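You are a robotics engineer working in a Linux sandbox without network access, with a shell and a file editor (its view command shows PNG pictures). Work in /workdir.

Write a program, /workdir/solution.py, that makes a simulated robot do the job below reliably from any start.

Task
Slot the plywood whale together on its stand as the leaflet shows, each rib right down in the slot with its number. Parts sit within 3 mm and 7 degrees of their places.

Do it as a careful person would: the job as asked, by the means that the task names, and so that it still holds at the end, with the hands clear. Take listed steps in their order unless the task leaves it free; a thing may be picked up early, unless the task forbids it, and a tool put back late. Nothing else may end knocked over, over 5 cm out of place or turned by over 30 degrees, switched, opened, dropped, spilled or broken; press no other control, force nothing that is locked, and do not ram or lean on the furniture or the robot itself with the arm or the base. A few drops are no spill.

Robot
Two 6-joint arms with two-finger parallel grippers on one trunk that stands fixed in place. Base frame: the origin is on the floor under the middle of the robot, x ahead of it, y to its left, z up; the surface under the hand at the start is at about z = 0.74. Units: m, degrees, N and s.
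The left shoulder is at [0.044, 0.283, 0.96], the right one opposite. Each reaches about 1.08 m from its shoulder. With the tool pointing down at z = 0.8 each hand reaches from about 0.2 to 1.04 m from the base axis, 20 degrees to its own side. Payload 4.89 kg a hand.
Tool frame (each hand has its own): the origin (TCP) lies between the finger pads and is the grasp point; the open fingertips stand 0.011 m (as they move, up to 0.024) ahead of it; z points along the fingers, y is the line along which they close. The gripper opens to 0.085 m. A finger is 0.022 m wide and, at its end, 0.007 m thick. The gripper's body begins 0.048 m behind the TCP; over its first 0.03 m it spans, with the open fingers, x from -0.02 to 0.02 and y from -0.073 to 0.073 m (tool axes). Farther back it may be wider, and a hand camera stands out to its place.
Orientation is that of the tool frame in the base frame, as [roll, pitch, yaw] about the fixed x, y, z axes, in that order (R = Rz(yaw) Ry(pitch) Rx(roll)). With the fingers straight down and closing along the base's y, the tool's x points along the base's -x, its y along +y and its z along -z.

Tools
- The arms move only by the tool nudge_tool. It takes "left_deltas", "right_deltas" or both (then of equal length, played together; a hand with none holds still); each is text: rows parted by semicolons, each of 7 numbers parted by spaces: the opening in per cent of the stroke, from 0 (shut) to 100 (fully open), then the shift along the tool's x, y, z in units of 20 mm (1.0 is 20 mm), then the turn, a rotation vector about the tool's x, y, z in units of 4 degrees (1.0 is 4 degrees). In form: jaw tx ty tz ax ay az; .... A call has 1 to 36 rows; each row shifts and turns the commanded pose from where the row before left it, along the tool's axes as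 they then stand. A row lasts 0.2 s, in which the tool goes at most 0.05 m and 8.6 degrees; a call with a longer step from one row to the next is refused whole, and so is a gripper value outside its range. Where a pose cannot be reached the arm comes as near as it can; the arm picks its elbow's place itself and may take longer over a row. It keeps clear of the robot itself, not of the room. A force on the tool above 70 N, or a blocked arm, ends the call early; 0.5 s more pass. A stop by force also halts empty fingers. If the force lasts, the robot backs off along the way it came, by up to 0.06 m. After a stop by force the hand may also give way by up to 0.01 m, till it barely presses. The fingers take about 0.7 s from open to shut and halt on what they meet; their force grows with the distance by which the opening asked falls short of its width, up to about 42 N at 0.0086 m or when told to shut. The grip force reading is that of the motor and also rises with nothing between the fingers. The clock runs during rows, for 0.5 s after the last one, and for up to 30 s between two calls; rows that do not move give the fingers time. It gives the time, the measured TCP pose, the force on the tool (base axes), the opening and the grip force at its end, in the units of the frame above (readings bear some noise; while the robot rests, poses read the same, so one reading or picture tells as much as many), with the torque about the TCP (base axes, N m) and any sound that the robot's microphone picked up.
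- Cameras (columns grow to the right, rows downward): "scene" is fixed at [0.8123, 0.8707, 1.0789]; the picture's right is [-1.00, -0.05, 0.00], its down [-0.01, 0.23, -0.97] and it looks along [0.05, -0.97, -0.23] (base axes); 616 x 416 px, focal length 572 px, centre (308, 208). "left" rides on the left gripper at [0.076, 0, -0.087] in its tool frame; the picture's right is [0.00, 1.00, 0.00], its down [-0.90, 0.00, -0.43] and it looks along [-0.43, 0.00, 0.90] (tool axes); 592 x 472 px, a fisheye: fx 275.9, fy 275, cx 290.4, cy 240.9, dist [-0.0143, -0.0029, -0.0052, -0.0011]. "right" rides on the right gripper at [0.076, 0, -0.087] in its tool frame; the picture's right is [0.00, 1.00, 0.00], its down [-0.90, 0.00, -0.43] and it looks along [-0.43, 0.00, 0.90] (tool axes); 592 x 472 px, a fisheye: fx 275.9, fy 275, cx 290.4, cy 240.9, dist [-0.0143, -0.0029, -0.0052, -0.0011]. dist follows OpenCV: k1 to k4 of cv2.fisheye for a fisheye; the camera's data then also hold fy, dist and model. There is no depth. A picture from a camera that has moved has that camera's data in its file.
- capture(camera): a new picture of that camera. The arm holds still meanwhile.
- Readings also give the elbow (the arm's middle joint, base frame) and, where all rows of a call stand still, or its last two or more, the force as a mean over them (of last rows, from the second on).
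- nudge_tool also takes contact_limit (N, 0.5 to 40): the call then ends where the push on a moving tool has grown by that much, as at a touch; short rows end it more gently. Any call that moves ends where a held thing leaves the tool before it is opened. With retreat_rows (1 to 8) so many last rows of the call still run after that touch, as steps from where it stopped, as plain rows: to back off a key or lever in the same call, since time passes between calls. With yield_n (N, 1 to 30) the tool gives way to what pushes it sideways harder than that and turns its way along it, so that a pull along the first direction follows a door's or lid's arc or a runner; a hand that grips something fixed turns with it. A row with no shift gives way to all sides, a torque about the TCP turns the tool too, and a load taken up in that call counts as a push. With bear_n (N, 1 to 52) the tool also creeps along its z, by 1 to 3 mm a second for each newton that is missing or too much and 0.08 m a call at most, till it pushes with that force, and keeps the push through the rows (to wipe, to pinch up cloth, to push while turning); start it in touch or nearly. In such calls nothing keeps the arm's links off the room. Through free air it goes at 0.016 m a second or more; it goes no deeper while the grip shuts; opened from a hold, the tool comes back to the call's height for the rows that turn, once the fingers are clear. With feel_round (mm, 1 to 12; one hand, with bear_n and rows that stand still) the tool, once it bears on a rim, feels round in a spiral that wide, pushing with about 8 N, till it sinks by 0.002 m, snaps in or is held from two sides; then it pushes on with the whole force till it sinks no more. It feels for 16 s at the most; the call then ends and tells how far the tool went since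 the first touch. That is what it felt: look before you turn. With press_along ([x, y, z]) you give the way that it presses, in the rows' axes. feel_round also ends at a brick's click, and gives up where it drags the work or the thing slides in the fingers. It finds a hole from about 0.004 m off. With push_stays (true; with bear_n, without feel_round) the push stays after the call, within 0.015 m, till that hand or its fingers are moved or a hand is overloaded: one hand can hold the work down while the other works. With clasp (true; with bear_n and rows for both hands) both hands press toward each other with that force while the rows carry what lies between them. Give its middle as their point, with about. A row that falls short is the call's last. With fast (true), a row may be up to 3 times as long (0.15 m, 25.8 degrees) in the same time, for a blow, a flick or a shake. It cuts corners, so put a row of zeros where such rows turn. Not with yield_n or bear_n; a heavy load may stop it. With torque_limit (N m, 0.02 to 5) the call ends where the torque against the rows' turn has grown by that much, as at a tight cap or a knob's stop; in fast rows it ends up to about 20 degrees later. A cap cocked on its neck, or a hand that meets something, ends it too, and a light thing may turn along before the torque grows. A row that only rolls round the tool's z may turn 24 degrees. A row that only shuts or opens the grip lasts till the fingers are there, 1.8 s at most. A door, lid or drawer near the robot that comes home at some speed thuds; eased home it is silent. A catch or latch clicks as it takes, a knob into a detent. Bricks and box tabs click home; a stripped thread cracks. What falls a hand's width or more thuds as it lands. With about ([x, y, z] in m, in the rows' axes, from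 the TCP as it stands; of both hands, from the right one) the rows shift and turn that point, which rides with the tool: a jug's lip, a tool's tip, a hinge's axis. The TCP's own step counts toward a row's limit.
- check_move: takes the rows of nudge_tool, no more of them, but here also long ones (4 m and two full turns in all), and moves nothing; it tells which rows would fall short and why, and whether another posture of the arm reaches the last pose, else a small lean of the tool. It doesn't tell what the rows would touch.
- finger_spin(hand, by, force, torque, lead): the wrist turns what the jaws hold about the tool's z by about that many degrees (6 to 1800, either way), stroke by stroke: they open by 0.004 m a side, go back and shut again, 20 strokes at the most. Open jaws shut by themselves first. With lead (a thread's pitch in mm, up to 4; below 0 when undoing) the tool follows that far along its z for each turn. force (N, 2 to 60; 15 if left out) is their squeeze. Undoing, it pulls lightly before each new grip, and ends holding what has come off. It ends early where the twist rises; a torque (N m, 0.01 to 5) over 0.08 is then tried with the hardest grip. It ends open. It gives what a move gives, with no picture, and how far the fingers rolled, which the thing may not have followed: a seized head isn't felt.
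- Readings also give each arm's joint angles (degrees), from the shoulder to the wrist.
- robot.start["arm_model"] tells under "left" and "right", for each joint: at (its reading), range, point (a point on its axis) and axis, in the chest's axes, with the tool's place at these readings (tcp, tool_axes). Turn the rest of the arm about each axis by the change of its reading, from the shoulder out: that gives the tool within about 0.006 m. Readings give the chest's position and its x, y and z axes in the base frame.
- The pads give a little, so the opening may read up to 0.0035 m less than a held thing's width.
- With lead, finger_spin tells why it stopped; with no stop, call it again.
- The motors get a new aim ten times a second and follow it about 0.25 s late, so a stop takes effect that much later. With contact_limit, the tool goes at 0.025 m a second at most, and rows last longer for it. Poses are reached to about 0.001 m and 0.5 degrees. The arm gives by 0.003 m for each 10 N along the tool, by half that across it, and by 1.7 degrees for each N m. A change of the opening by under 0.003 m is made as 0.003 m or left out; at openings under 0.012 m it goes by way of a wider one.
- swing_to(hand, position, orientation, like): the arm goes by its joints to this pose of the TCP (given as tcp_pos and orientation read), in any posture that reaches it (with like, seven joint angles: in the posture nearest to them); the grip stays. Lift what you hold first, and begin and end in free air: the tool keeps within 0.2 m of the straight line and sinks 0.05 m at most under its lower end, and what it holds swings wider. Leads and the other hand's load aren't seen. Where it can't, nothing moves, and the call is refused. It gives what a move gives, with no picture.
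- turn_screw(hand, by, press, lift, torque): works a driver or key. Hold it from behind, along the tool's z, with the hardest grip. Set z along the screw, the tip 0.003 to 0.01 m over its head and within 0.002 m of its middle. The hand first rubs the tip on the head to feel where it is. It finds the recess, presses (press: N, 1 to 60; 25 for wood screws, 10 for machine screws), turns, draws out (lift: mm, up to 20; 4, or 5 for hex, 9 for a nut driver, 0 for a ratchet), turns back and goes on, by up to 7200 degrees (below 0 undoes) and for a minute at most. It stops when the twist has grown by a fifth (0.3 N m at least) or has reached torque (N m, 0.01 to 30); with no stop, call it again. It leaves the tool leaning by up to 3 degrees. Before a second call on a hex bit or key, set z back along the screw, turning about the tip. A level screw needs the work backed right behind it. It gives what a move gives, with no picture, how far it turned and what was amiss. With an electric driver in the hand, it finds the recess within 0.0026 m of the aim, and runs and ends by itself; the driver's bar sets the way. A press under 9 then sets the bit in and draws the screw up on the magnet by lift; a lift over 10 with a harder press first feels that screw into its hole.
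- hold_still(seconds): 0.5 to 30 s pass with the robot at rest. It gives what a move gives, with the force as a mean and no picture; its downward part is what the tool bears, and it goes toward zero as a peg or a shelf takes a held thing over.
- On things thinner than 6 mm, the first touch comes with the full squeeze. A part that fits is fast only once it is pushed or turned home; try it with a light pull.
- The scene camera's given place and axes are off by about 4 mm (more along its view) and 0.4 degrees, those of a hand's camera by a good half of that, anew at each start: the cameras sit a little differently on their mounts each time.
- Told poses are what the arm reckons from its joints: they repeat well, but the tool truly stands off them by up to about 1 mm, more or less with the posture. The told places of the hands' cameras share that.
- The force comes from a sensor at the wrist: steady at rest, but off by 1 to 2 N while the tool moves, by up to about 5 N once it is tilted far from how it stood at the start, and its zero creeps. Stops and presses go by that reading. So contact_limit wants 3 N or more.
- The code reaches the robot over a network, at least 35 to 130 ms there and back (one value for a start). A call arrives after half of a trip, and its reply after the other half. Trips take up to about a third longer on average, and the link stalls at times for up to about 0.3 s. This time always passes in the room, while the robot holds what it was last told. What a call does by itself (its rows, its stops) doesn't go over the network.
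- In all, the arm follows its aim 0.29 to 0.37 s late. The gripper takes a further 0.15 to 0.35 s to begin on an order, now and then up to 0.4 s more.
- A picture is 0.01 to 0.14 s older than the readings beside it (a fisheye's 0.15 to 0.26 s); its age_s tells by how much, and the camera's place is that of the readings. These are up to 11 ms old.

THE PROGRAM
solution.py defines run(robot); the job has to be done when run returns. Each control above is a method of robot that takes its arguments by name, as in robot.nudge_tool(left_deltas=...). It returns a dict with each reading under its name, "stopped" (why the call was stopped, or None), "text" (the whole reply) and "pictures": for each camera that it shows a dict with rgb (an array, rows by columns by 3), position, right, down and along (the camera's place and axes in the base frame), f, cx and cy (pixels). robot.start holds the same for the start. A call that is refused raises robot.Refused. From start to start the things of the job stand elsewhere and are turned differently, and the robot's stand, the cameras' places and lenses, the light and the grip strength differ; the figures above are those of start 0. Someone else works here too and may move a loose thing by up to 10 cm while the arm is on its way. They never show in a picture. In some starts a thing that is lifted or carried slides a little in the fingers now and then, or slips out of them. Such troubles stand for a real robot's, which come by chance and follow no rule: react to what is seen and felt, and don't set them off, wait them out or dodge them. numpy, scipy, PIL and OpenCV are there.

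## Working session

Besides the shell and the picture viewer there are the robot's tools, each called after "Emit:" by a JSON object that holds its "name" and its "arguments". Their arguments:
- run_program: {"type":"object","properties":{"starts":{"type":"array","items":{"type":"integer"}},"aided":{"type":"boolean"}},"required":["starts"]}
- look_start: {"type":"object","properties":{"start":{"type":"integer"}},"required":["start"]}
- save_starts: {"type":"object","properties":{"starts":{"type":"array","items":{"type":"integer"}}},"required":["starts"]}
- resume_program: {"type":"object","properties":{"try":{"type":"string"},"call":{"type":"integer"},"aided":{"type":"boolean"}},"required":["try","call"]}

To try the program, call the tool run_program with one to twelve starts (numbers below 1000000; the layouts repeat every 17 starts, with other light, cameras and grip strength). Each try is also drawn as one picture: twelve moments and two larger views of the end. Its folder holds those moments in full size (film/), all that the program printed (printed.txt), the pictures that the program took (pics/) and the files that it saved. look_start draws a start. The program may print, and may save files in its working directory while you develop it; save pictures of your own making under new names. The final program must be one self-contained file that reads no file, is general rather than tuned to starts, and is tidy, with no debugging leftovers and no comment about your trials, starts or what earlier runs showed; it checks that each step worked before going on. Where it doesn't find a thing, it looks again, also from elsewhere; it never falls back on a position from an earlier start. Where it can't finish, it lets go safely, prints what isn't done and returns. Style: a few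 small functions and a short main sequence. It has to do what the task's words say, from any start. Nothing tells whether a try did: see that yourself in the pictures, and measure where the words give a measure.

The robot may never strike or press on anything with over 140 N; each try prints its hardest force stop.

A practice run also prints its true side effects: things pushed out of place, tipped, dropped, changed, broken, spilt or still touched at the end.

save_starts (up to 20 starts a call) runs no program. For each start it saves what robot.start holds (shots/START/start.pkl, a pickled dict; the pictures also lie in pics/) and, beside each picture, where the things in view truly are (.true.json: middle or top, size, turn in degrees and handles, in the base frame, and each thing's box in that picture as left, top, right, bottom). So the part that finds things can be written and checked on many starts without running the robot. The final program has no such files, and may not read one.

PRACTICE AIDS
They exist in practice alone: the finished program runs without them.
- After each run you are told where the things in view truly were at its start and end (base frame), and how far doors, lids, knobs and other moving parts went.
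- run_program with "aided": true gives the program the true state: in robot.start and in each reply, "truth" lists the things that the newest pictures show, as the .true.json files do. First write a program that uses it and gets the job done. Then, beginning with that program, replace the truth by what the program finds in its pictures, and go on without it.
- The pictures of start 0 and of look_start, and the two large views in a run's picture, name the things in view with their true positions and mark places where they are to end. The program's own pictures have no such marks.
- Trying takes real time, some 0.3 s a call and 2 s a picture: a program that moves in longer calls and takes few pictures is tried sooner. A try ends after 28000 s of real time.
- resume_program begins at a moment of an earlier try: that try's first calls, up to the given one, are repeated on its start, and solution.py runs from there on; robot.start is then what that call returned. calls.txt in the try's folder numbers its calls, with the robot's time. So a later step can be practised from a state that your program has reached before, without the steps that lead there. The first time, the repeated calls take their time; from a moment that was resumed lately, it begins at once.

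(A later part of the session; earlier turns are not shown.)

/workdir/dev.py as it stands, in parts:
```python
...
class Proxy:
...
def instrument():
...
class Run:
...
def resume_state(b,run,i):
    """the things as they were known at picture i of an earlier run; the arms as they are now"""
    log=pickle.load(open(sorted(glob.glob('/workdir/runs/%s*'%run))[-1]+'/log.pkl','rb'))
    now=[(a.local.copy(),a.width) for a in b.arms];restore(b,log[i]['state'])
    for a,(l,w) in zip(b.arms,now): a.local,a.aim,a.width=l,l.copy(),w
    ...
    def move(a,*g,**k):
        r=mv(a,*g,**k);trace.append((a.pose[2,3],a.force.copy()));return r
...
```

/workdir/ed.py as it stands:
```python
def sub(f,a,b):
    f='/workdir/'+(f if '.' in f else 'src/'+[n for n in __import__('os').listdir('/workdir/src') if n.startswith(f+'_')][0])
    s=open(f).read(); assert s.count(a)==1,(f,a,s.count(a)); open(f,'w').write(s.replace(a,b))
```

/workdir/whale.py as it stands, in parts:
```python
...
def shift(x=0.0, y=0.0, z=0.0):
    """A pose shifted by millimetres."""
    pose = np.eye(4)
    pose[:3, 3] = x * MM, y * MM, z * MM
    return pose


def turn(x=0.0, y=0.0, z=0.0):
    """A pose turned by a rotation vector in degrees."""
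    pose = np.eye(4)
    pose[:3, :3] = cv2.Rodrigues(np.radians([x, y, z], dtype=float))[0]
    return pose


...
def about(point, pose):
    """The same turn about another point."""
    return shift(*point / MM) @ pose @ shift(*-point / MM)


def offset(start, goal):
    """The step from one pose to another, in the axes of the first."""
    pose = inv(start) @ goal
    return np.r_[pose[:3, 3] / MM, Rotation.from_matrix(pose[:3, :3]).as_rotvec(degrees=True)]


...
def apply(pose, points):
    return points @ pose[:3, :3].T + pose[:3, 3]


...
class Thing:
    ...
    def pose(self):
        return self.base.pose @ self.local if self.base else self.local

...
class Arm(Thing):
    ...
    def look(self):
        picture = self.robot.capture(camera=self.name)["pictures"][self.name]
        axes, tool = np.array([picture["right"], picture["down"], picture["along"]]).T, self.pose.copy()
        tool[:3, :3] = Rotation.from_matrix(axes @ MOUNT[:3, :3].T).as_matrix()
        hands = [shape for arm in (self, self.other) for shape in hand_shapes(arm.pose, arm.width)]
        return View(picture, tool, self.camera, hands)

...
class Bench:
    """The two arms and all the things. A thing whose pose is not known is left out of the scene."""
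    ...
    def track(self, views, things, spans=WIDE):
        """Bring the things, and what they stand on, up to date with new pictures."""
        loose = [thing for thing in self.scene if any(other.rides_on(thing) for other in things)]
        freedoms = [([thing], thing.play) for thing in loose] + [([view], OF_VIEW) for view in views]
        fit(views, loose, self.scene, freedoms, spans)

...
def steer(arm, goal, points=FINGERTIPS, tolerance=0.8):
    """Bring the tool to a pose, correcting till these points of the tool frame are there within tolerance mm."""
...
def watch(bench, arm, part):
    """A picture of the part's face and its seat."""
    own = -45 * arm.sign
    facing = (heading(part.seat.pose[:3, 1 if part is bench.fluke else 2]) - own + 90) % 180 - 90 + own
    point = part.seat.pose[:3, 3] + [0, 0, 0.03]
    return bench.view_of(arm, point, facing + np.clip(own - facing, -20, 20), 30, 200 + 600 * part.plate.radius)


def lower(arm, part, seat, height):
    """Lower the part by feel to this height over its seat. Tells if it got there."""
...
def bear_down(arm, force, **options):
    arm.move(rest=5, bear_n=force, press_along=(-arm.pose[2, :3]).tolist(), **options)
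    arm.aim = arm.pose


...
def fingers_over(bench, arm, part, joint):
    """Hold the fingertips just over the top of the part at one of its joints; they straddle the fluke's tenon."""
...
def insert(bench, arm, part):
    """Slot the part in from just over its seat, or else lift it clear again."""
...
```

```bash
cd /workdir; cat > fx.py <<'E'
import sys; sys.path.insert(0,'/workdir')
import dev,whale as W
from dev import *
f1=lambda v:' '.join('%.1f'%x for x in v)
def bear(arm,force,*goals,stride=1,rest=0,**o):
    r=arm.move(*goals,stride=stride,rest=rest,bear_n=force,press_along=(-arm.pose[2,:3]).tolist(),**o);arm.aim=arm.pose;return r
class X:
    def __init__(s,robot,run):
        dev.instrument();s.r=Proxy(robot);s.b=b=W.Bench(s.r);resume_state(b,run,-1);s.arm=b.right;s.p=b.fluke;s.arm.jaw=0;s.tr=[]
    def off(s): return offset(s.seat0,s.p.pose)
    def note(s,t=''): o=s.off();F=s.arm.force@s.seat0[:3,:3];s.tr.append('%s(%.1f %.1f|%.1f|%.0f %.0f)'%(t,o[0],o[1],o[2],F[0],F[2]))
    def goal(s,x=0,z=0,roll=0,y=0): return s.seat@shift(x,y,z)@turn(y=roll)@inv(s.p.local)
    def hover(s,x=0,roll=0,z=17): W.steer(s.arm,s.goal(x,z,roll),apply(s.p.local,np.zeros((1,3))),.45)
    def measure(s):
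        b=s.b;pre=s.p.local.copy();sp=s.p.seat.pose
        b.track([W.watch(b,s.arm.other,s.p),s.arm.look()],[s.p,b.spine])
        print('measured: in hand',f1(offset(pre,s.p.local)),'seat',f1(offset(sp,s.p.seat.pose)))
    def series(s,cases,rib=2,hold=20):
        b,arm=s.b,s.arm
        with W.fingers_over(b,arm.other,b.ribs[rib],np.zeros(3)):
            W.bear_down(arm.other,hold,push_stays=True)
            for f,dx,dyaw,kw in cases:
                s.seat0=s.p.seat.pose;s.seat=s.seat0@shift(dx)@turn(z=dyaw);s.tr=[];t=s.r.clock
                f(s,**kw);h=s.off()[2]
                print('%s %s dx %.1f dyaw %.1f %s %.0fs'%(f.__name__,kw,dx,dyaw,'IN ' if h<7 else 'out',s.r.clock-t),*s.tr)
                arm.move(shift(z=20-h)@arm.aim,stride=3,rest=1)
                if abs(s.arm.width-45)>3: print('width',s.arm.width);return
        s.measure()
def spiral(s,r=3,f=6):
    s.hover()
    if not W.lower(s.arm,s.p,s.seat,6):
        s.note('t');bear(s.arm,f,rest=3,feel_round=r)
    s.note()
def sweep(s,f=4,step=2,span=6):
    s.hover();bear(s.arm,f,rest=5);s.note('t')
    for d in [step]*(span//step)+[-step]*(2*span//step):
        if s.off()[2]<12: break
        bear(s.arm,f,shift(*s.seat[:3,0]*d)@s.arm.aim,stride=.5,rest=1);s.note()
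    bear(s.arm,f,rest=12);s.note('e')
def tilted(s,f=4,roll=10,go=6,back=3):
    k=np.sign(roll);arm=s.arm;side=lambda d:shift(*s.seat[:3,0]*d*k)
    s.hover(3*k,roll,18);bear(arm,f,rest=5);s.note('t')
    bear(arm,f,side(-go)@arm.aim,stride=.7,rest=2);s.note('s')
    bear(arm,f,side(back)@about(s.p.pose[:3,3],turn(*-s.seat[:3,1]*roll))@arm.aim,stride=4,rest=2);s.note('u')
    bear(arm,f,rest=12);s.note('e')
E
cat > solution.py <<'E'
import sys; sys.path.insert(0,'/workdir')
from fx import *
def run(robot):
    s=X(robot,'029_start46')
    s.series([(tilted,dx,dy,dict(roll=-10)) for dx,dy in ((0,0),(1.5,0),(-1.5,0),(0,1.5))])
    s.series([(sweep,dx,dy,{}) for dx,dy in ((0,0),(1.5,0),(-1.5,0),(0,1.5))])
    s.series([(spiral,dx,dy,dict(r=5)) for dx,dy in ((0,0),(1.5,0),(-1.5,0),(0,1.5))])
E
```

```text
(no output)
```

Emit:
{"name": "resume_program", "arguments": {"try": "029_start46", "call": 193, "aided": true}}

```text
start 46: the program ran to its end; ended at 472 s after 39 calls; force stops 0; side effects: wh fluke is still touched; picture: runs/030_start46/film.png
truly, at the start (base frame, m): whale stand middle [0.873, -0.108, 0.752], turned -88.0 degrees; forked post middle [0.752, 0.226, 0.788], turned -1.0 degrees; forked post middle [0.753, -0.404, 0.788], turned 18.0 degrees; whale spine middle [0.975, -0.059, 0.798], turned -93.0 degrees; whale rib middle [0.902, 0.201, 0.793], turned -1.0 degrees; whale rib middle [0.923, -0.44, 0.791], turned 18.0 degrees; whale rib middle [0.821, -0.371, 0.788], turned 18.0 degrees; whale rib middle [0.825, 0.102, 0.785], turned -1.0 degrees; whale rib middle [0.889, -0.338, 0.782], turned 18.0 degrees; whale rib middle [0.9, 0.092, 0.778], turned -1.0 degrees; whale rib middle [0.854, -0.47, 0.775], turned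 18.0 degrees; whale rib middle [0.827, 0.207, 0.771], turned -1.0 degrees; whale rib middle [0.781, -0.489, 0.768], turned 18.0 degrees; whale rib middle [0.751, 0.153, 0.764], turned -1.0 degrees; water spout middle [0.749, 0.086, 0.779], turned -1.0 degrees; tail fluke middle [1.068, -0.439, 0.757], turned -6.0 degrees
truly, at the end (base frame, m): whale stand middle [0.873, -0.108, 0.752], turned -88.0 degrees; forked post middle [0.87, -0.017, 0.792], turned -89.0 degrees; forked post middle [0.875, -0.199, 0.792], turned -88.0 degrees; whale spine middle [0.873, -0.124, 0.849], turned -89.0 degrees; whale rib middle [0.901, 0.201, 0.793], turned -1.0 degrees; whale rib middle [0.923, -0.44, 0.791], turned 18.0 degrees; whale rib middle [0.871, -0.056, 0.835], turned -89.0 degrees; whale rib middle [0.825, 0.102, 0.785], turned -1.0 degrees; whale rib middle [0.873, -0.108, 0.829], turned -90.0 degrees; whale rib middle [0.9, 0.092, 0.778], turned -1.0 degrees; whale rib middle [0.854, -0.47, 0.775], turned 18.0 degrees; whale rib middle [0.827, 0.207, 0.771], turned -1.0 degrees; whale rib middle [0.781, -0.489, 0.768], turned 18.0 degrees; whale rib middle [0.751, 0.153, 0.764], turned -1.0 degrees; water spout middle [0.749, 0.086, 0.779], turned -1.0 degrees; tail fluke middle [0.88, -0.304, 0.915], turned -93.0 degrees
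tilted {'roll': -10} dx 0.0 dyaw 0.0 out 15s t(-3.1 0.6|12.1|1 4) s(1.7 0.5|11.6|-1 3) u(-0.6 0.3|8.9|1 3) e(0.0 0.2|8.5|1 3)
width 41.2
sweep {} dx 0.0 dyaw 0.0 out 22s t(-0.2 -0.7|13.1|1 5) (1.3 -0.6|13.0|0 4) (3.3 -0.5|13.2|-1 4) (5.4 -0.3|13.3|-2 4) (4.0 -0.3|13.0|-1 4) (2.2 -0.5|13.1|1 4) (0.3 -0.5|13.1|2 4) (-1.8 -0.7|13.1|3 4) (-3.3 -0.7|13.1|3 4) (-5.5 -0.4|12.5|3 3) e(-5.9 -0.2|12.1|3 3)
width 41.2
spiral {'r': 5} dx 0.0 dyaw 0.0 out 22s t(0.2 0.3|13.2|0 1) (-0.5 1.9|8.1|1 5)
width 40.800000000000004
```

```bash
cd /workdir; python - <<'E'
from ed import sub
sub('fx.py',"s.tr.append('%s(%.1f %.1f|%.1f|%.0f %.0f)'%(t,o[0],o[1],o[2],F[0],F[2]))","s.tr.append('%s(%.1f %.1f %.1f|%.0f %.0f %.0f)'%(t,*o[:3],*F))")
sub('fx.py',"if abs(s.arm.width-45)>3:","if s.arm.width<38:")
sub('fx.py',"""s.note('u')
    bear(arm,f,rest=12);s.note('e')""","""s.note('u')
    bear(arm,f,rest=6);s.note('e')
    if s.off()[2]<12: bear(arm,10,rest=6);s.note('p')""")
sub('fx.py',"""feel_round=r)
    s.note()""","""feel_round=r)
    s.note()
    if s.off()[2]<12: bear(s.arm,10,rest=6);s.note('p')""")
E
cat > solution.py <<'E'
import sys; sys.path.insert(0,'/workdir')
from fx import *
def run(robot):
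    s=X(robot,'029_start46')
    s.series([(tilted,dx,dy,dict(roll=-10)) for dx,dy in ((0,0),(1.5,0),(-1.5,0))])
    s.series([(tilted,dx,dy,dict(roll=10)) for dx,dy in ((0,0),(1.5,0),(-1.5,0))])
    s.series([(tilted,dx,dy,dict(roll=r)) for dx,dy,r in ((0,2,10),(0,-2,10),(0,2,-10),(0,-2,-10))])
    s.series([(spiral,dx,dy,dict(r=5)) for dx,dy in ((0,0),(1.5,0),(-1.5,0),(0,1.5))])
E
```

```text
(no output)
```

Emit:
{"name": "resume_program", "arguments": {"try": "029_start46", "call": 193, "aided": true}}

```text
start 46: the program ran to its end; ended at 709 s after 142 calls; force stops 0; side effects: wh fluke is still touched; picture: runs/031_start46/film.png
truly, at the start (base frame, m): whale stand middle [0.873, -0.108, 0.752], turned -88.0 degrees; forked post middle [0.752, 0.226, 0.788], turned -1.0 degrees; forked post middle [0.753, -0.404, 0.788], turned 18.0 degrees; whale spine middle [0.975, -0.059, 0.798], turned -93.0 degrees; whale rib middle [0.902, 0.201, 0.793], turned -1.0 degrees; whale rib middle [0.923, -0.44, 0.791], turned 18.0 degrees; whale rib middle [0.821, -0.371, 0.788], turned 18.0 degrees; whale rib middle [0.825, 0.102, 0.785], turned -1.0 degrees; whale rib middle [0.889, -0.338, 0.782], turned 18.0 degrees; whale rib middle [0.9, 0.092, 0.778], turned -1.0 degrees; whale rib middle [0.854, -0.47, 0.775], turned 18.0 degrees; whale rib middle [0.827, 0.207, 0.771], turned -1.0 degrees; whale rib middle [0.781, -0.489, 0.768], turned 18.0 degrees; whale rib middle [0.751, 0.153, 0.764], turned -1.0 degrees; water spout middle [0.749, 0.086, 0.779], turned -1.0 degrees; tail fluke middle [1.068, -0.439, 0.757], turned -6.0 degrees
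truly, at the end (base frame, m): whale stand middle [0.873, -0.108, 0.752], turned -89.0 degrees; forked post middle [0.871, -0.017, 0.792], turned -89.0 degrees; forked post middle [0.874, -0.199, 0.792], turned -89.0 degrees; whale spine middle [0.873, -0.124, 0.849], turned -89.0 degrees; whale rib middle [0.901, 0.201, 0.793], turned -1.0 degrees; whale rib middle [0.923, -0.44, 0.791], turned 18.0 degrees; whale rib middle [0.871, -0.056, 0.835], turned -89.0 degrees; whale rib middle [0.825, 0.102, 0.785], turned -1.0 degrees; whale rib middle [0.872, -0.108, 0.829], turned -89.0 degrees; whale rib middle [0.9, 0.092, 0.778], turned -1.0 degrees; whale rib middle [0.854, -0.47, 0.775], turned 18.0 degrees; whale rib middle [0.827, 0.207, 0.771], turned -1.0 degrees; whale rib middle [0.781, -0.489, 0.768], turned 18.0 degrees; whale rib middle [0.751, 0.153, 0.764], turned -1.0 degrees; water spout middle [0.749, 0.086, 0.779], turned -1.0 degrees; tail fluke middle [0.873, -0.292, 0.914], turned -92.0 degrees
tilted {'roll': -10} dx 0.0 dyaw 0.0 IN  15s t(-3.3 -0.1 12.9|1 -1 4) s(1.6 0.1 12.5|-1 -0 4) u(-0.7 0.0 6.5|2 1 0) e(-0.9 0.1 3.2|1 1 3) p(-0.7 0.1 -1.1|1 1 9)
tilted {'roll': -10} dx 1.5 dyaw 0.0 out 15s t(-1.7 -0.0 11.5|1 -0 5) s(2.9 -0.4 11.5|-2 0 4) u(0.7 -0.2 10.5|0 -0 4) e(0.7 -0.2 10.4|0 -0 4) p(1.1 -0.0 10.0|0 0 10)
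tilted {'roll': -10} dx -1.5 dyaw 0.0 out 14s t(-4.5 0.3 10.5|0 -0 4) s(0.6 0.5 10.6|-2 0 4) u(-1.7 0.3 10.6|1 -0 4) e(-1.8 0.3 10.6|1 -0 4) p(-2.3 0.6 8.5|1 1 9)
measured: in hand 0.5 -0.4 0.8 -0.8 -0.4 0.4 seat 1.7 -0.1 0.6 0.1 -0.0 -0.2
tilted {'roll': 10} dx 0.0 dyaw 0.0 out 15s t(2.7 -0.9 11.6|1 -2 4) s(-3.6 -0.8 10.9|2 -1 3) u(-0.8 -0.8 11.3|0 -1 3) e(-0.6 -0.8 11.2|1 -1 4) p(-1.2 -0.9 10.9|1 0 10)
tilted {'roll': 10} dx 1.5 dyaw 0.0 out 15s t(4.6 0.0 11.5|1 -1 6) s(-2.0 -0.7 11.0|3 -0 3) u(1.0 -0.0 11.6|-0 -1 4) e(1.0 -0.0 11.6|0 -1 4) p(0.6 -0.2 11.2|1 0 10)
tilted {'roll': 10} dx -1.5 dyaw 0.0 out 15s t(1.8 0.1 11.4|1 -1 4) s(-5.0 -0.4 10.9|2 -1 3) u(-2.1 0.1 10.8|-0 -1 3) e(-2.4 -0.3 10.8|1 0 4) p(-2.3 -0.2 10.4|1 -0 10)
measured: in hand -1.9 0.9 -1.1 -0.3 -1.3 0.7 seat -0.4 0.3 -0.3 -0.1 -0.1 0.1
tilted {'roll': 10} dx 0.0 dyaw 2.0 out 17s t(3.3 0.5 11.8|1 -1 4) s(-3.1 -0.2 11.0|3 -0 4) u(0.0 0.1 11.4|0 -0 4) e(-0.4 -0.1 11.5|1 0 4) p(-0.0 0.0 11.2|1 -0 9)
tilted {'roll': 10} dx 0.0 dyaw -2.0 out 14s t(3.1 -0.1 11.4|1 -1 6) s(-2.8 -0.1 11.3|3 -1 4) u(-0.2 -0.3 11.6|0 0 4) e(-0.1 -0.4 11.6|1 -0 4) p(-0.0 -0.6 11.2|0 1 9)
tilted {'roll': -10} dx 0.0 dyaw 2.0 out 15s t(-2.7 0.1 10.7|1 -1 3) s(2.6 0.2 11.0|-2 -0 4) u(-0.1 0.2 10.7|-1 -0 4) e(-0.1 0.2 10.7|-1 -0 4) p(-0.1 0.2 10.5|-1 -0 9)
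tilted {'roll': -10} dx 0.0 dyaw -2.0 out 14s t(-3.1 0.7 10.6|0 -0 3) s(1.7 0.2 10.8|-2 2 4) u(-1.0 0.3 10.6|-0 -0 5) e(-1.0 0.3 10.7|-0 0 4) p(-1.1 0.3 10.2|-0 0 10)
measured: in hand -1.9 1.4 -0.7 1.1 0.6 0.2 seat 0.2 0.1 -0.3 -0.1 -0.0 -0.1
spiral {'r': 5} dx 0.0 dyaw 0.0 out 22s t(0.6 -0.2 12.7|-0 -0 2) (4.0 -4.4 12.4|-1 4 6)
spiral {'r': 5} dx 1.5 dyaw 0.0 out 23s t(1.2 0.2 12.6|1 -1 1) (-3.5 -5.2 11.4|2 -1 4) p(-3.8 -4.9 11.1|1 -1 9)
spiral {'r': 5} dx -1.5 dyaw 0.0 out 26s t(-1.3 -0.4 11.3|1 -1 2) (2.3 -1.4 10.8|-2 4 5) p(2.4 -1.8 10.5|-2 4 10)
spiral {'r': 5} dx 0.0 dyaw 1.5 out 23s t(0.5 -0.1 11.4|1 -0 2) (-1.7 -6.3 10.5|1 3 6) p(-2.2 -6.4 10.2|1 2 9)
measured: in hand -1.0 0.8 -0.6 -0.7 -0.9 0.8 seat 0.7 -0.4 0.1 0.0 -0.1 -0.2
```

```bash
cd /workdir; cat > solution.py <<'E'
import sys; sys.path.insert(0,'/workdir')
from fx import *
import fx
note=X.note
def note2(s,t=''):
    note(s,t);s.arm.look();T=s.r.last['truth'];g=lambda n:[(x['centre'],x['yaw'],x['tilt']) for x in T if x['name']==n]
    s.tr.append('L%.0f %s %s est %s\n'%(s.r.last['left_wrist_force'][2] if 'left_wrist_force' in s.r.last else -1,g('tail fluke'),g('whale spine'),(s.p.middle*1e3).round(1)))
X.note=note2
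def run(robot):
    s=X(robot,'029_start46')
    s.series([(tilted,dx,dy,dict(roll=-10)) for dx,dy in ((0,0),(1.5,0),(-1.5,0))])
E
```

```text
(no output)
```

Emit:
{"name": "resume_program", "arguments": {"try": "029_start46", "call": 193, "aided": true}}

```text
start 46: the program ran to its end; ended at 451 s after 49 calls; force stops 0; side effects: wh fluke is still touched; picture: runs/032_start46/film.png
truly, at the start (base frame, m): whale stand middle [0.873, -0.108, 0.752], turned -88.0 degrees; forked post middle [0.752, 0.226, 0.788], turned -1.0 degrees; forked post middle [0.753, -0.404, 0.788], turned 18.0 degrees; whale spine middle [0.975, -0.059, 0.798], turned -93.0 degrees; whale rib middle [0.902, 0.201, 0.793], turned -1.0 degrees; whale rib middle [0.923, -0.44, 0.791], turned 18.0 degrees; whale rib middle [0.821, -0.371, 0.788], turned 18.0 degrees; whale rib middle [0.825, 0.102, 0.785], turned -1.0 degrees; whale rib middle [0.889, -0.338, 0.782], turned 18.0 degrees; whale rib middle [0.9, 0.092, 0.778], turned -1.0 degrees; whale rib middle [0.854, -0.47, 0.775], turned 18.0 degrees; whale rib middle [0.827, 0.207, 0.771], turned -1.0 degrees; whale rib middle [0.781, -0.489, 0.768], turned 18.0 degrees; whale rib middle [0.751, 0.153, 0.764], turned -1.0 degrees; water spout middle [0.749, 0.086, 0.779], turned -1.0 degrees; tail fluke middle [1.068, -0.439, 0.757], turned -6.0 degrees
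truly, at the end (base frame, m): whale stand middle [0.873, -0.108, 0.752], turned -89.0 degrees; forked post middle [0.871, -0.017, 0.792], turned -89.0 degrees; forked post middle [0.875, -0.199, 0.792], turned -89.0 degrees; whale spine middle [0.873, -0.124, 0.849], turned -89.0 degrees; whale rib middle [0.901, 0.201, 0.793], turned -1.0 degrees; whale rib middle [0.923, -0.44, 0.791], turned 18.0 degrees; whale rib middle [0.871, -0.056, 0.835], turned -89.0 degrees; whale rib middle [0.825, 0.102, 0.785], turned -1.0 degrees; whale rib middle [0.873, -0.108, 0.829], turned -90.0 degrees; whale rib middle [0.9, 0.092, 0.778], turned -1.0 degrees; whale rib middle [0.854, -0.47, 0.775], turned 18.0 degrees; whale rib middle [0.827, 0.207, 0.771], turned -1.0 degrees; whale rib middle [0.781, -0.489, 0.768], turned 18.0 degrees; whale rib middle [0.751, 0.153, 0.764], turned -1.0 degrees; water spout middle [0.749, 0.086, 0.779], turned -1.0 degrees; tail fluke middle [0.88, -0.301, 0.911], turned -96.0 degrees
tilted {'roll': -10} dx 0.0 dyaw 0.0 out 15s t(-2.7 0.0 12.9|0 -0 4) L-1 [([0.881, -0.302, 0.906], -89.0, 11)] [([0.874, -0.124, 0.849], -88.0, 0)] est [ 881.9 -300.6  906.7]
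 s(1.5 0.1 12.4|-2 0 4) L-1 [([0.877, -0.301, 0.906], -89.0, 11)] [([0.873, -0.124, 0.849], -89.0, 1)] est [ 877.7 -300.8  906.3]
 u(-0.2 0.1 11.8|1 -0 4) L-1 [([0.878, -0.301, 0.906], -90.0, 9)] [([0.873, -0.124, 0.849], -89.0, 0)] est [ 879.4 -300.8  905.6]
 e(-0.2 -0.0 11.8|1 -0 4) L-1 [([0.878, -0.301, 0.906], -90.0, 9)] [([0.873, -0.124, 0.849], -89.0, 0)] est [ 879.4 -300.7  905.6]
 p(-0.2 0.1 9.5|0 1 9) L-1 [([0.879, -0.301, 0.905], -93.0, 20)] [([0.873, -0.124, 0.849], -89.0, 0)] est [ 879.4 -300.8  903.3]

tilted {'roll': -10} dx 1.5 dyaw 0.0 out 14s t(-1.8 0.9 8.8|1 1 3) L-1 [([0.881, -0.302, 0.905], -94.0, 29)] [([0.873, -0.124, 0.849], -89.0, 1)] est [ 881.  -301.5  902.7]
 s(3.2 0.9 8.7|-2 2 4) L-1 [([0.875, -0.302, 0.905], -94.0, 29)] [([0.872, -0.124, 0.849], -89.0, 1)] est [ 876.  -301.6  902.6]
 u(0.9 0.9 9.2|-1 0 5) L-1 [([0.878, -0.302, 0.905], -93.0, 20)] [([0.873, -0.124, 0.849], -89.0, 0)] est [ 878.4 -301.6  903.1]
 e(1.2 0.8 9.2|-1 0 4) L-1 [([0.877, -0.302, 0.905], -93.0, 21)] [([0.873, -0.124, 0.849], -89.0, 0)] est [ 878.1 -301.5  903.1]
 p(0.7 0.7 8.5|0 1 10) L-1 [([0.878, -0.302, 0.905], -94.0, 23)] [([0.873, -0.124, 0.849], -89.0, 0)] est [ 878.6 -301.4  902.4]

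tilted {'roll': -10} dx -1.5 dyaw 0.0 out 18s t(-4.6 0.3 8.5|1 1 1) L-1 [([0.883, -0.301, 0.905], -96.0, 33)] [([0.873, -0.124, 0.849], -89.0, 1)] est [ 883.8 -300.9  902.3]
 s(1.1 0.4 8.5|-2 2 3) L-1 [([0.878, -0.301, 0.905], -96.0, 32)] [([0.872, -0.124, 0.849], -89.0, 1)] est [ 878.  -301.1  902.4]
 u(-1.4 0.4 9.0|-1 1 4) L-1 [([0.88, -0.301, 0.905], -94.0, 24)] [([0.873, -0.124, 0.849], -89.0, 0)] est [ 880.6 -301.   902.8]
 e(-1.3 0.4 9.0|-0 0 4) L-1 [([0.88, -0.301, 0.905], -94.0, 24)] [([0.873, -0.124, 0.849], -89.0, 0)] est [ 880.5 -301.   902.8]
 p(-1.4 0.4 7.5|-0 1 9) L-1 [([0.88, -0.301, 0.905], -96.0, 29)] [([0.873, -0.123, 0.849], -89.0, 0)] est [ 880.6 -301.   901.3]

measured: in hand 1.3 -1.2 0.7 1.1 0.5 0.2 seat 1.5 0.0 0.0 -0.1 -0.1 -0.2
```

```bash
cd /workdir; grep -A3 '^  grip' runs/029_start32/dev.txt | tail -4 | cut -c1-150; python - <<'E'
from ed import sub
sub('fx.py',"""                arm.move(shift(z=20-h)@arm.aim,stride=3,rest=1)
""","""                arm.move(shift(z=20-h)@arm.aim,stride=3,rest=1);arm.look()
                print('      truth',[(x['centre'],x['yaw'],x['tilt']) for x in s.r.last['truth'] if x['name']=='tail fluke'],(s.p.middle*1e3).round(1))
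""")
E
cat > solution.py <<'E'
import sys; sys.path.insert(0,'/workdir')
from fx import *
def run(robot):
    s=X(robot,'029_start32')
    s.series([(tilted,dx,dy,dict(roll=-10)) for dx,dy in ((0,0),(1.5,0),(-1.5,0))])
    s.series([(tilted,dx,dy,dict(roll=10)) for dx,dy in ((0,0),(1.5,0),(-1.5,0))])
    s.series([(sweep,dx,dy,{}) for dx,dy in ((0,0),(1.5,0),(-1.5,0))])
    s.series([(spiral,dx,dy,dict(r=4)) for dx,dy in ((0,0),(1.5,0),(-1.5,0))])
E
```

```text
  grip right swing [-0. -0. 83.] at [-0.  2. 14.] lean 0 spare 24
  confirm #178 [52, 53] fluke 0.90/0.86 moved -0.0 0.0 0.1 0.0 -0.0 -0.0  
  picked #183 right F 0.1 -0.2 -0.2 w 46.1
  confirm #187 [54, 55] fluke 0.89/0.70 spine 0.91/0.93 moved -0.4 1.2 0.3 0.2 -0.0 0.3  
```

Emit:
{"name": "resume_program", "arguments": {"try": "029_start32", "call": 191, "aided": true}}

```text
start 32: the program ran to its end; ended at 695 s after 152 calls; force stops 0; side effects: wh fluke is still touched; picture: runs/033_start32/film.png
truly, at the start (base frame, m): whale stand middle [0.832, 0.041, 0.752], turned -101.0 degrees; forked post middle [0.747, 0.39, 0.788], turned 6.0 degrees; forked post middle [0.712, -0.257, 0.788], turned -1.0 degrees; whale spine middle [1.02, -0.001, 0.798], turned -89.0 degrees; whale rib middle [0.899, 0.384, 0.793], turned 6.0 degrees; whale rib middle [0.861, -0.347, 0.791], turned -1.0 degrees; whale rib middle [0.787, -0.248, 0.788], turned -1.0 degrees; whale rib middle [0.835, 0.276, 0.785], turned 6.0 degrees; whale rib middle [0.862, -0.239, 0.782], turned -1.0 degrees; whale rib middle [0.911, 0.277, 0.778], turned 6.0 degrees; whale rib middle [0.786, -0.353, 0.775], turned -1.0 degrees; whale rib middle [0.824, 0.381, 0.771], turned 6.0 degrees; whale rib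 middle [0.711, -0.347, 0.768], turned -1.0 degrees; whale rib middle [0.755, 0.318, 0.764], turned 6.0 degrees; water spout middle [0.763, 0.251, 0.779], turned 6.0 degrees; tail fluke middle [0.957, -0.289, 0.757], turned -7.0 degrees
truly, at the end (base frame, m): whale stand middle [0.832, 0.041, 0.752], turned -101.0 degrees; forked post middle [0.85, 0.13, 0.792], turned -101.0 degrees; forked post middle [0.814, -0.049, 0.792], turned -101.0 degrees; whale spine middle [0.829, 0.025, 0.849], turned -101.0 degrees; whale rib middle [0.898, 0.384, 0.793], turned 6.0 degrees; whale rib middle [0.861, -0.347, 0.791], turned -1.0 degrees; whale rib middle [0.842, 0.091, 0.835], turned -101.0 degrees; whale rib middle [0.835, 0.276, 0.785], turned 6.0 degrees; whale rib middle [0.832, 0.041, 0.829], turned -102.0 degrees; whale rib middle [0.786, -0.353, 0.775], turned -1.0 degrees; whale rib middle [0.823, 0.381, 0.771], turned 6.0 degrees; whale rib middle [0.711, -0.347, 0.768], turned -1.0 degrees; whale rib middle [0.755, 0.318, 0.764], turned 6.0 degrees; water spout middle [0.762, 0.251, 0.779], turned 6.0 degrees; tail fluke middle [0.795, -0.15, 0.91], turned -101.0 degrees; slotted rack middle [0.787, -0.298, 0.75], turned -91.0 degrees
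-0.2 seat 1.0 0.2 0.2 -0.0 -0.1 -0.2
tilted {'roll': 10} dx 0.0 dyaw 0.0 out 13s t(2.8 -0.5 13.9|-0 0 1) s(-2.8 -0.2 12.6|2 0 4) u(-1.5 -0.1 13.2|-0 -0 6) e(-1.4 -0.0 13.3|-0 -0 4)
      truth [([0.794, -0.149, 0.911], -101.0, 1)] [ 794.3 -148.2  910.8]
tilted {'roll': 10} dx 1.5 dyaw 0.0 out 13s t(4.1 0.6 13.3|-0 0 1) s(-1.1 0.4 12.9|2 0 4) u(0.5 0.1 13.2|-0 -0 3) e(0.7 0.2 13.1|-0 -0 5)
      truth [([0.792, -0.15, 0.911], -101.0, 1)] [ 792.8 -148.6  910.6]
tilted {'roll': 10} dx -1.5 dyaw 0.0 IN  18s t(1.9 0.3 13.2|-0 0 1) s(-4.0 0.8 12.4|0 0 1) u(-1.2 0.1 6.5|-1 -0 1) e(-1.2 0.5 2.6|-1 -1 1) p(-1.7 0.4 -0.9|-0 0 11)
      truth [([0.794, -0.149, 0.908], -101.0, 1)] [ 794.9 -147.9  907.5]
measured: in hand 0.3 0.0 0.5 -0.3 -0.3 -0.0 seat 0.3 0.3 -0.1 0.1 -0.0 -0.0
sweep {} dx 0.0 dyaw 0.0 IN  22s t(-0.5 0.6 13.7|0 -0 3) (1.1 0.7 13.7|-0 0 4) (2.9 0.7 13.7|-1 -0 5) (5.7 0.6 13.6|-1 -0 5) (4.4 0.9 13.8|0 -0 3) (1.9 1.0 13.9|1 -0 4) (0.2 0.9 13.6|1 0 3) (-1.5 0.1 13.7|2 1 4) (-3.7 0.4 13.7|2 0 4) (-6.0 0.1 11.7|2 0 -0) e(-5.9 0.1 5.0|1 -1 2)
      truth [([0.798, -0.152, 0.913], -101.0, 1)] [ 799.  -150.5  912.4]
sweep {} dx 1.5 dyaw 0.0 out 23s t(1.5 -0.8 13.7|-1 0 4) (3.3 -0.8 13.9|-2 1 4) (4.8 -0.8 13.7|-2 1 5) (7.0 -1.0 13.8|-2 1 4) (5.6 -0.7 13.6|-0 -0 4) (3.8 -0.5 13.7|1 -0 4) (2.4 -0.3 13.8|1 -0 4) (-0.3 -0.3 13.7|2 -0 4) (-2.1 -0.7 13.6|2 1 4) (-4.7 -0.8 13.6|2 1 4) e(-4.7 -0.3 13.6|1 -0 4)
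      truth [([0.797, -0.15, 0.912], -101.0, 1)] [ 798.  -148.8  911.6]
sweep {} dx -1.5 dyaw 0.0 IN  26s t(-1.5 -0.2 13.7|-0 0 4) (0.1 -0.6 13.8|-1 1 5) (1.5 -0.8 13.6|-1 1 3) (3.9 -0.4 13.7|-2 0 4) (2.7 -0.4 13.9|0 0 3) (0.8 -0.5 13.7|1 0 5) (-1.3 -0.3 13.7|1 0 5) (-2.9 0.1 13.6|2 0 4) (-4.6 -0.5 13.7|2 0 4) (-7.2 -0.3 8.9|2 0 1) e(-7.2 -0.2 5.5|2 -1 3)
      truth [([0.8, -0.15, 0.911], -101.0, 1)] [ 800.3 -149.4  910.9]
measured: in hand -0.0 -0.0 -0.0 -0.2 0.2 0.1 seat -1.1 0.0 0.1 -0.0 0.0 0.3
spiral {'r': 4} dx 0.0 dyaw 0.0 IN  16s t(0.1 0.7 13.8|-0 0 2) (-3.3 0.1 -0.3|2 0 3) p(-3.2 0.0 -0.6|2 1 9)
      truth [([0.796, -0.151, 0.908], -101.0, 1)] [ 796.9 -149.4  907.8]
spiral {'r': 4} dx 1.5 dyaw 0.0 out 23s t(2.2 0.8 13.6|-0 0 1) (1.7 0.5 13.4|-0 0 6)
      truth [([0.791, -0.151, 0.91], -101.0, 0)] [ 792.2 -149.3  909.7]
spiral {'r': 4} dx -1.5 dyaw 0.0 out 25s t(-0.8 -0.1 13.7|0 0 1) (-1.4 0.2 13.3|0 -0 7)
      truth [([0.794, -0.15, 0.91], -101.0, 1)] [ 794.9 -149.4  909.8]
measured: in hand 0.0 -0.0 -0.2 0.4 0.0 0.0 seat 0.1 -0.1 0.2 0.0 -0.0 -0.1
```

```bash
cd /workdir; grep -v truth runs/033_start32/printed.txt | head -4; cat >> fx.py <<'E'
def oneway(s,f=4,roll=0,k=1,start=3,step=1.5,n=8):
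    arm=s.arm;side=lambda d:shift(*s.seat[:3,0]*d*k)
    s.hover(start*k,roll*k,17);bear(arm,f,rest=8);h=s.off()[2];s.note('t');tr=[]
    for i in range(n):
        bear(arm,f,side(-step)@arm.aim,stride=.5,rest=1);tr.append('%.1f'%(s.off()[2]-h))
        if s.off()[2]<h-2: break
    s.tr.append(' '.join(tr));s.note('s')
    back=-s.off()[0]*k
    bear(arm,f,side(back)@about(s.p.pose[:3,3],turn(*-s.seat[:3,1]*roll*k))@arm.aim,stride=4 if roll else 1,rest=4);s.note('u')
    if s.off()[2]<h-2: bear(arm,10,rest=8);s.note('p')
E
sed -i "s/arm.move(shift(z=20-h)@arm.aim,stride=3,rest=1);arm.look()/arm.move(shift(z=20-h)@arm.aim,stride=3,rest=1)/; /print('      truth'/d" fx.py
cat > solution.py <<'E'
import sys; sys.path.insert(0,'/workdir')
from fx import *
def run(robot):
    s=X(robot,'029_start32')
    for roll in (0,6):
        s.series([(oneway,dx,dy,dict(roll=roll,k=k)) for dx,dy,k in ((0,0,1),(0,0,-1),(1.5,0,1),(-1.5,0,-1))])
        s.series([(oneway,dx,dy,dict(roll=roll,k=k)) for dx,dy,k in ((0,1.5,1),(0,-1.5,1),(0,1.5,-1),(0,-1.5,-1))])
E
```

```text
tilted {'roll': -10} dx 0.0 dyaw 0.0 IN  16s t(-3.2 0.1 13.3|-0 0 5) s(1.8 -0.1 12.5|-3 0 4) u(-0.5 0.4 4.4|0 0 1) e(-0.6 -0.1 -0.0|0 1 2) p(-0.3 -0.0 -0.3|0 0 9)
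tilted {'roll': -10} dx 1.5 dyaw 0.0 IN  17s t(-1.8 -0.0 12.3|1 0 3) s(2.7 -0.0 12.2|-4 0 4) u(1.8 0.3 8.4|-2 0 2) e(2.2 0.0 4.3|-2 0 2) p(1.4 0.1 -0.2|-1 1 10)
tilted {'roll': -10} dx -1.5 dyaw 0.0 out 13s t(-4.7 0.6 13.3|-0 -0 5) s(0.4 0.7 13.4|-2 1 4) u(-0.5 0.5 14.1|-0 0 4) e(-0.8 0.3 14.1|-0 0 4)
measured: in hand -0.7 0.0 -0.6 0.4 0.3 -0.2 seat 1.0 0.2 0.2 -0.0 -0.1 -0.2
```

Emit:
{"name": "resume_program", "arguments": {"try": "029_start32", "call": 191, "aided": true}}

```text
start 32: the program ran to its end; ended at 813 s after 234 calls; force stops 0; side effects: wh fluke is still touched; picture: runs/034_start32/film.png
truly, at the start (base frame, m): whale stand middle [0.832, 0.041, 0.752], turned -101.0 degrees; forked post middle [0.747, 0.39, 0.788], turned 6.0 degrees; forked post middle [0.712, -0.257, 0.788], turned -1.0 degrees; whale spine middle [1.02, -0.001, 0.798], turned -89.0 degrees; whale rib middle [0.899, 0.384, 0.793], turned 6.0 degrees; whale rib middle [0.861, -0.347, 0.791], turned -1.0 degrees; whale rib middle [0.787, -0.248, 0.788], turned -1.0 degrees; whale rib middle [0.835, 0.276, 0.785], turned 6.0 degrees; whale rib middle [0.862, -0.239, 0.782], turned -1.0 degrees; whale rib middle [0.911, 0.277, 0.778], turned 6.0 degrees; whale rib middle [0.786, -0.353, 0.775], turned -1.0 degrees; whale rib middle [0.824, 0.381, 0.771], turned 6.0 degrees; whale rib middle [0.711, -0.347, 0.768], turned -1.0 degrees; whale rib middle [0.755, 0.318, 0.764], turned 6.0 degrees; water spout middle [0.763, 0.251, 0.779], turned 6.0 degrees; tail fluke middle [0.957, -0.289, 0.757], turned -7.0 degrees
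truly, at the end (base frame, m): whale stand middle [0.832, 0.041, 0.752], turned -102.0 degrees; forked post middle [0.851, 0.13, 0.792], turned -102.0 degrees; forked post middle [0.814, -0.048, 0.792], turned -102.0 degrees; whale spine middle [0.829, 0.025, 0.849], turned -102.0 degrees; whale rib middle [0.898, 0.384, 0.793], turned 6.0 degrees; whale rib middle [0.861, -0.347, 0.791], turned -1.0 degrees; whale rib middle [0.843, 0.092, 0.835], turned -102.0 degrees; whale rib middle [0.835, 0.276, 0.785], turned 6.0 degrees; whale rib middle [0.832, 0.041, 0.829], turned -102.0 degrees; whale rib middle [0.911, 0.277, 0.778], turned 6.0 degrees; whale rib middle [0.786, -0.353, 0.775], turned -1.0 degrees; whale rib middle [0.823, 0.381, 0.771], turned 6.0 degrees; whale rib middle [0.711, -0.347, 0.768], turned -1.0 degrees; whale rib middle [0.755, 0.318, 0.764], turned 6.0 degrees; water spout middle [0.762, 0.251, 0.779], turned 6.0 degrees; tail fluke middle [0.791, -0.149, 0.91], turned -103.0 degrees
0.3 14.0|0 0 4) -0.1 -0.1 -0.2 -1.4 -4.0 s(2.8 0.4 10.0|-3 -1 2) u(0.2 0.3 5.5|-0 0 1) p(0.2 0.3 -0.4|-0 -0 10)
measured: in hand -0.5 0.1 -0.3 0.2 0.0 -0.0 seat 1.2 0.3 -0.1 -0.0 -0.0 -0.2
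oneway {'roll': 0, 'k': 1} dx 0.0 dyaw 1.5 out 20s t(3.0 -0.2 13.6|0 1 4) 0.3 0.1 0.1 -0.1 -0.1 -0.9 -2.4 s(-7.4 0.3 11.2|2 -0 3) u(-1.7 0.4 10.9|-3 0 4) p(-2.0 0.2 10.5|-2 0 9)
oneway {'roll': 0, 'k': 1} dx 0.0 dyaw -1.5 out 21s t(2.7 -0.2 13.7|0 1 4) 0.1 -0.1 -0.1 0.1 -0.1 -0.0 -0.0 -0.1 s(-9.3 0.2 13.6|2 0 4) u(-1.1 0.3 13.8|-1 1 3)
oneway {'roll': 0, 'k': -1} dx 0.0 dyaw 1.5 out 21s t(-2.8 -0.2 13.7|-0 -0 4) 0.1 -0.1 0.1 -0.0 -0.0 0.0 -0.1 0.0 s(8.6 -0.3 13.7|-2 0 4) u(1.1 -0.2 13.8|2 0 4)
oneway {'roll': 0, 'k': -1} dx 0.0 dyaw -1.5 IN  14s t(-3.0 -0.3 13.5|-1 1 4) -1.5 -5.8 s(-0.7 0.1 7.6|-2 0 1) u(0.6 0.1 5.2|-2 -0 1) p(-0.5 -0.3 -0.7|-2 0 9)
measured: in hand 0.1 -0.1 -0.0 -0.0 0.2 -0.0 seat -0.2 -0.0 0.2 0.1 -0.0 -0.0
oneway {'roll': 6, 'k': 1} dx 0.0 dyaw 0.0 IN  25s t(2.9 0.4 13.2|0 -0 4) -0.1 0.0 -0.1 -0.3 -0.4 -1.3 -1.1 -0.8 s(-9.3 0.2 12.4|5 -0 5) u(-0.9 0.1 7.8|-1 -1 1) p(-0.8 0.0 -1.0|-1 -0 10)
oneway {'roll': 6, 'k': -1} dx 0.0 dyaw 0.0 IN  24s t(-3.2 -0.5 13.0|-0 0 3) -0.0 -0.1 -1.6 -1.8 -1.7 -1.8 -1.5 -1.2 s(7.4 -0.3 11.8|-6 -0 4) u(1.1 -0.2 5.4|-1 0 1) p(0.7 -0.3 -1.0|-1 1 10)
oneway {'roll': 6, 'k': 1} dx 1.5 dyaw 0.0 IN  25s t(4.8 0.7 13.1|-0 0 4) -0.2 -0.2 0.0 -0.1 -0.2 -0.8 -1.0 -1.0 s(-7.2 -0.2 12.1|3 0 4) u(-0.6 0.2 7.4|-1 -1 1) p(-0.8 -0.1 -0.9|-0 -0 10)
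oneway {'roll': 6, 'k': -1} dx -1.5 dyaw 0.0 IN  21s t(-4.3 0.7 12.9|-1 0 4) -0.1 -0.1 -0.1 -2.2 s(1.6 0.5 10.7|-3 -0 3) u(-0.2 0.1 4.2|-1 -1 2) p(-0.2 0.3 -0.9|-0 -1 10)
measured: in hand -0.3 0.0 0.0 0.1 0.1 -0.2 seat 0.2 0.1 -0.0 -0.0 0.0 -0.1
oneway {'roll': 6, 'k': 1} dx 0.0 dyaw 1.5 out 26s t(2.8 0.1 13.1|-0 0 4) -0.1 0.0 0.2 -0.1 -0.1 -0.4 -1.0 -1.2 s(-8.8 -0.4 11.8|3 0 4) u(-1.0 0.4 10.7|-3 -0 4) p(-1.7 0.3 9.9|-2 0 11)
oneway {'roll': 6, 'k': 1} dx 0.0 dyaw -1.5 out 22s t(2.8 -0.1 13.1|0 0 4) 0.1 0.1 -0.2 0.0 -0.2 -0.2 0.2 0.4 s(-8.8 0.2 13.5|3 -0 4) u(-1.6 0.5 13.1|-1 0 3)
oneway {'roll': 6, 'k': -1} dx 0.0 dyaw 1.5 out 19s t(-3.2 -0.3 13.4|-0 0 5) 0.3 0.3 0.4 0.4 0.6 0.8 0.9 0.9 s(8.1 0.6 14.4|-3 0 4) u(1.0 -0.3 13.5|1 0 3)
oneway {'roll': 6, 'k': -1} dx 0.0 dyaw -1.5 IN  24s t(-2.6 0.0 12.6|0 1 3) -0.2 -0.1 -0.2 -0.5 -0.7 -1.3 -1.0 -1.1 s(7.4 0.0 11.5|-5 1 5) u(1.4 -0.0 6.9|-1 -0 3) p(1.4 0.1 -0.4|-3 1 6)
measured: in hand 0.2 -0.0 0.1 -0.5 -0.0 -0.0 seat 0.3 -0.2 0.3 0.0 0.0 -0.1
```

```bash
cd /workdir; cat runs/034*/printed.txt | head -11
```

```text
oneway {'roll': 0, 'k': 1} dx 0.0 dyaw 0.0 IN  18s t(3.7 0.8 13.9|0 0 3) 0.2 0.0 -0.2 0.1 -0.2 -3.2 s(-5.1 0.1 10.7|2 0 1) u(-0.1 0.4 4.3|-1 0 1) p(0.1 0.5 -0.1|-0 0 10)
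oneway {'roll': 0, 'k': -1} dx 0.0 dyaw 0.0 IN  15s t(-3.0 0.2 13.9|0 -0 3) 0.1 -0.1 0.1 -2.6 s(2.4 0.2 11.3|-2 0 2) u(0.9 0.6 7.6|-0 0 1) p(0.5 0.2 -0.2|-0 0 10)
oneway {'roll': 0, 'k': 1} dx 1.5 dyaw 0.0 IN  18s t(4.8 0.4 14.1|-0 1 4) -0.2 -0.3 0.0 -0.3 -0.2 -2.7 s(-4.9 0.1 11.4|2 0 1) u(0.2 0.6 5.9|-1 0 1) p(0.1 0.4 -0.2|-0 0 10)
oneway {'roll': 0, 'k': -1} dx -1.5 dyaw 0.0 IN  19s t(-4.3 0.3 14.0|0 0 4) -0.1 -0.1 -0.2 -1.4 -4.0 s(2.8 0.4 10.0|-3 -1 2) u(0.2 0.3 5.5|-0 0 1) p(0.2 0.3 -0.4|-0 -0 10)
measured: in hand -0.5 0.1 -0.3 0.2 0.0 -0.0 seat 1.2 0.3 -0.1 -0.0 -0.0 -0.2
oneway {'roll': 0, 'k': 1} dx 0.0 dyaw 1.5 out 20s t(3.0 -0.2 13.6|0 1 4) 0.3 0.1 0.1 -0.1 -0.1 -0.9 -2.4 s(-7.4 0.3 11.2|2 -0 3) u(-1.7 0.4 10.9|-3 0 4) p(-2.0 0.2 10.5|-2 0 9)
oneway {'roll': 0, 'k': 1} dx 0.0 dyaw -1.5 out 21s t(2.7 -0.2 13.7|0 1 4) 0.1 -0.1 -0.1 0.1 -0.1 -0.0 -0.0 -0.1 s(-9.3 0.2 13.6|2 0 4) u(-1.1 0.3 13.8|-1 1 3)
oneway {'roll': 0, 'k': -1} dx 0.0 dyaw 1.5 out 21s t(-2.8 -0.2 13.7|-0 -0 4) 0.1 -0.1 0.1 -0.0 -0.0 0.0 -0.1 0.0 s(8.6 -0.3 13.7|-2 0 4) u(1.1 -0.2 13.8|2 0 4)
oneway {'roll': 0, 'k': -1} dx 0.0 dyaw -1.5 IN  14s t(-3.0 -0.3 13.5|-1 1 4) -1.5 -5.8 s(-0.7 0.1 7.6|-2 0 1) u(0.6 0.1 5.2|-2 -0 1) p(-0.5 -0.3 -0.7|-2 0 9)
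measured: in hand 0.1 -0.1 -0.0 -0.0 0.2 -0.0 seat -0.2 -0.0 0.2 0.1 -0.0 -0.0
oneway {'roll': 6, 'k': 1} dx 0.0 dyaw 0.0 IN  25s t(2.9 0.4 13.2|0 -0 4) -0.1 0.0 -0.1 -0.3 -0.4 -1.3 -1.1 -0.8 s(-9.3 0.2 12.4|5 -0 5) u(-0.9 0.1 7.8|-1 -1 1) p(-0.8 0.0 -1.0|-1 -0 10)
```

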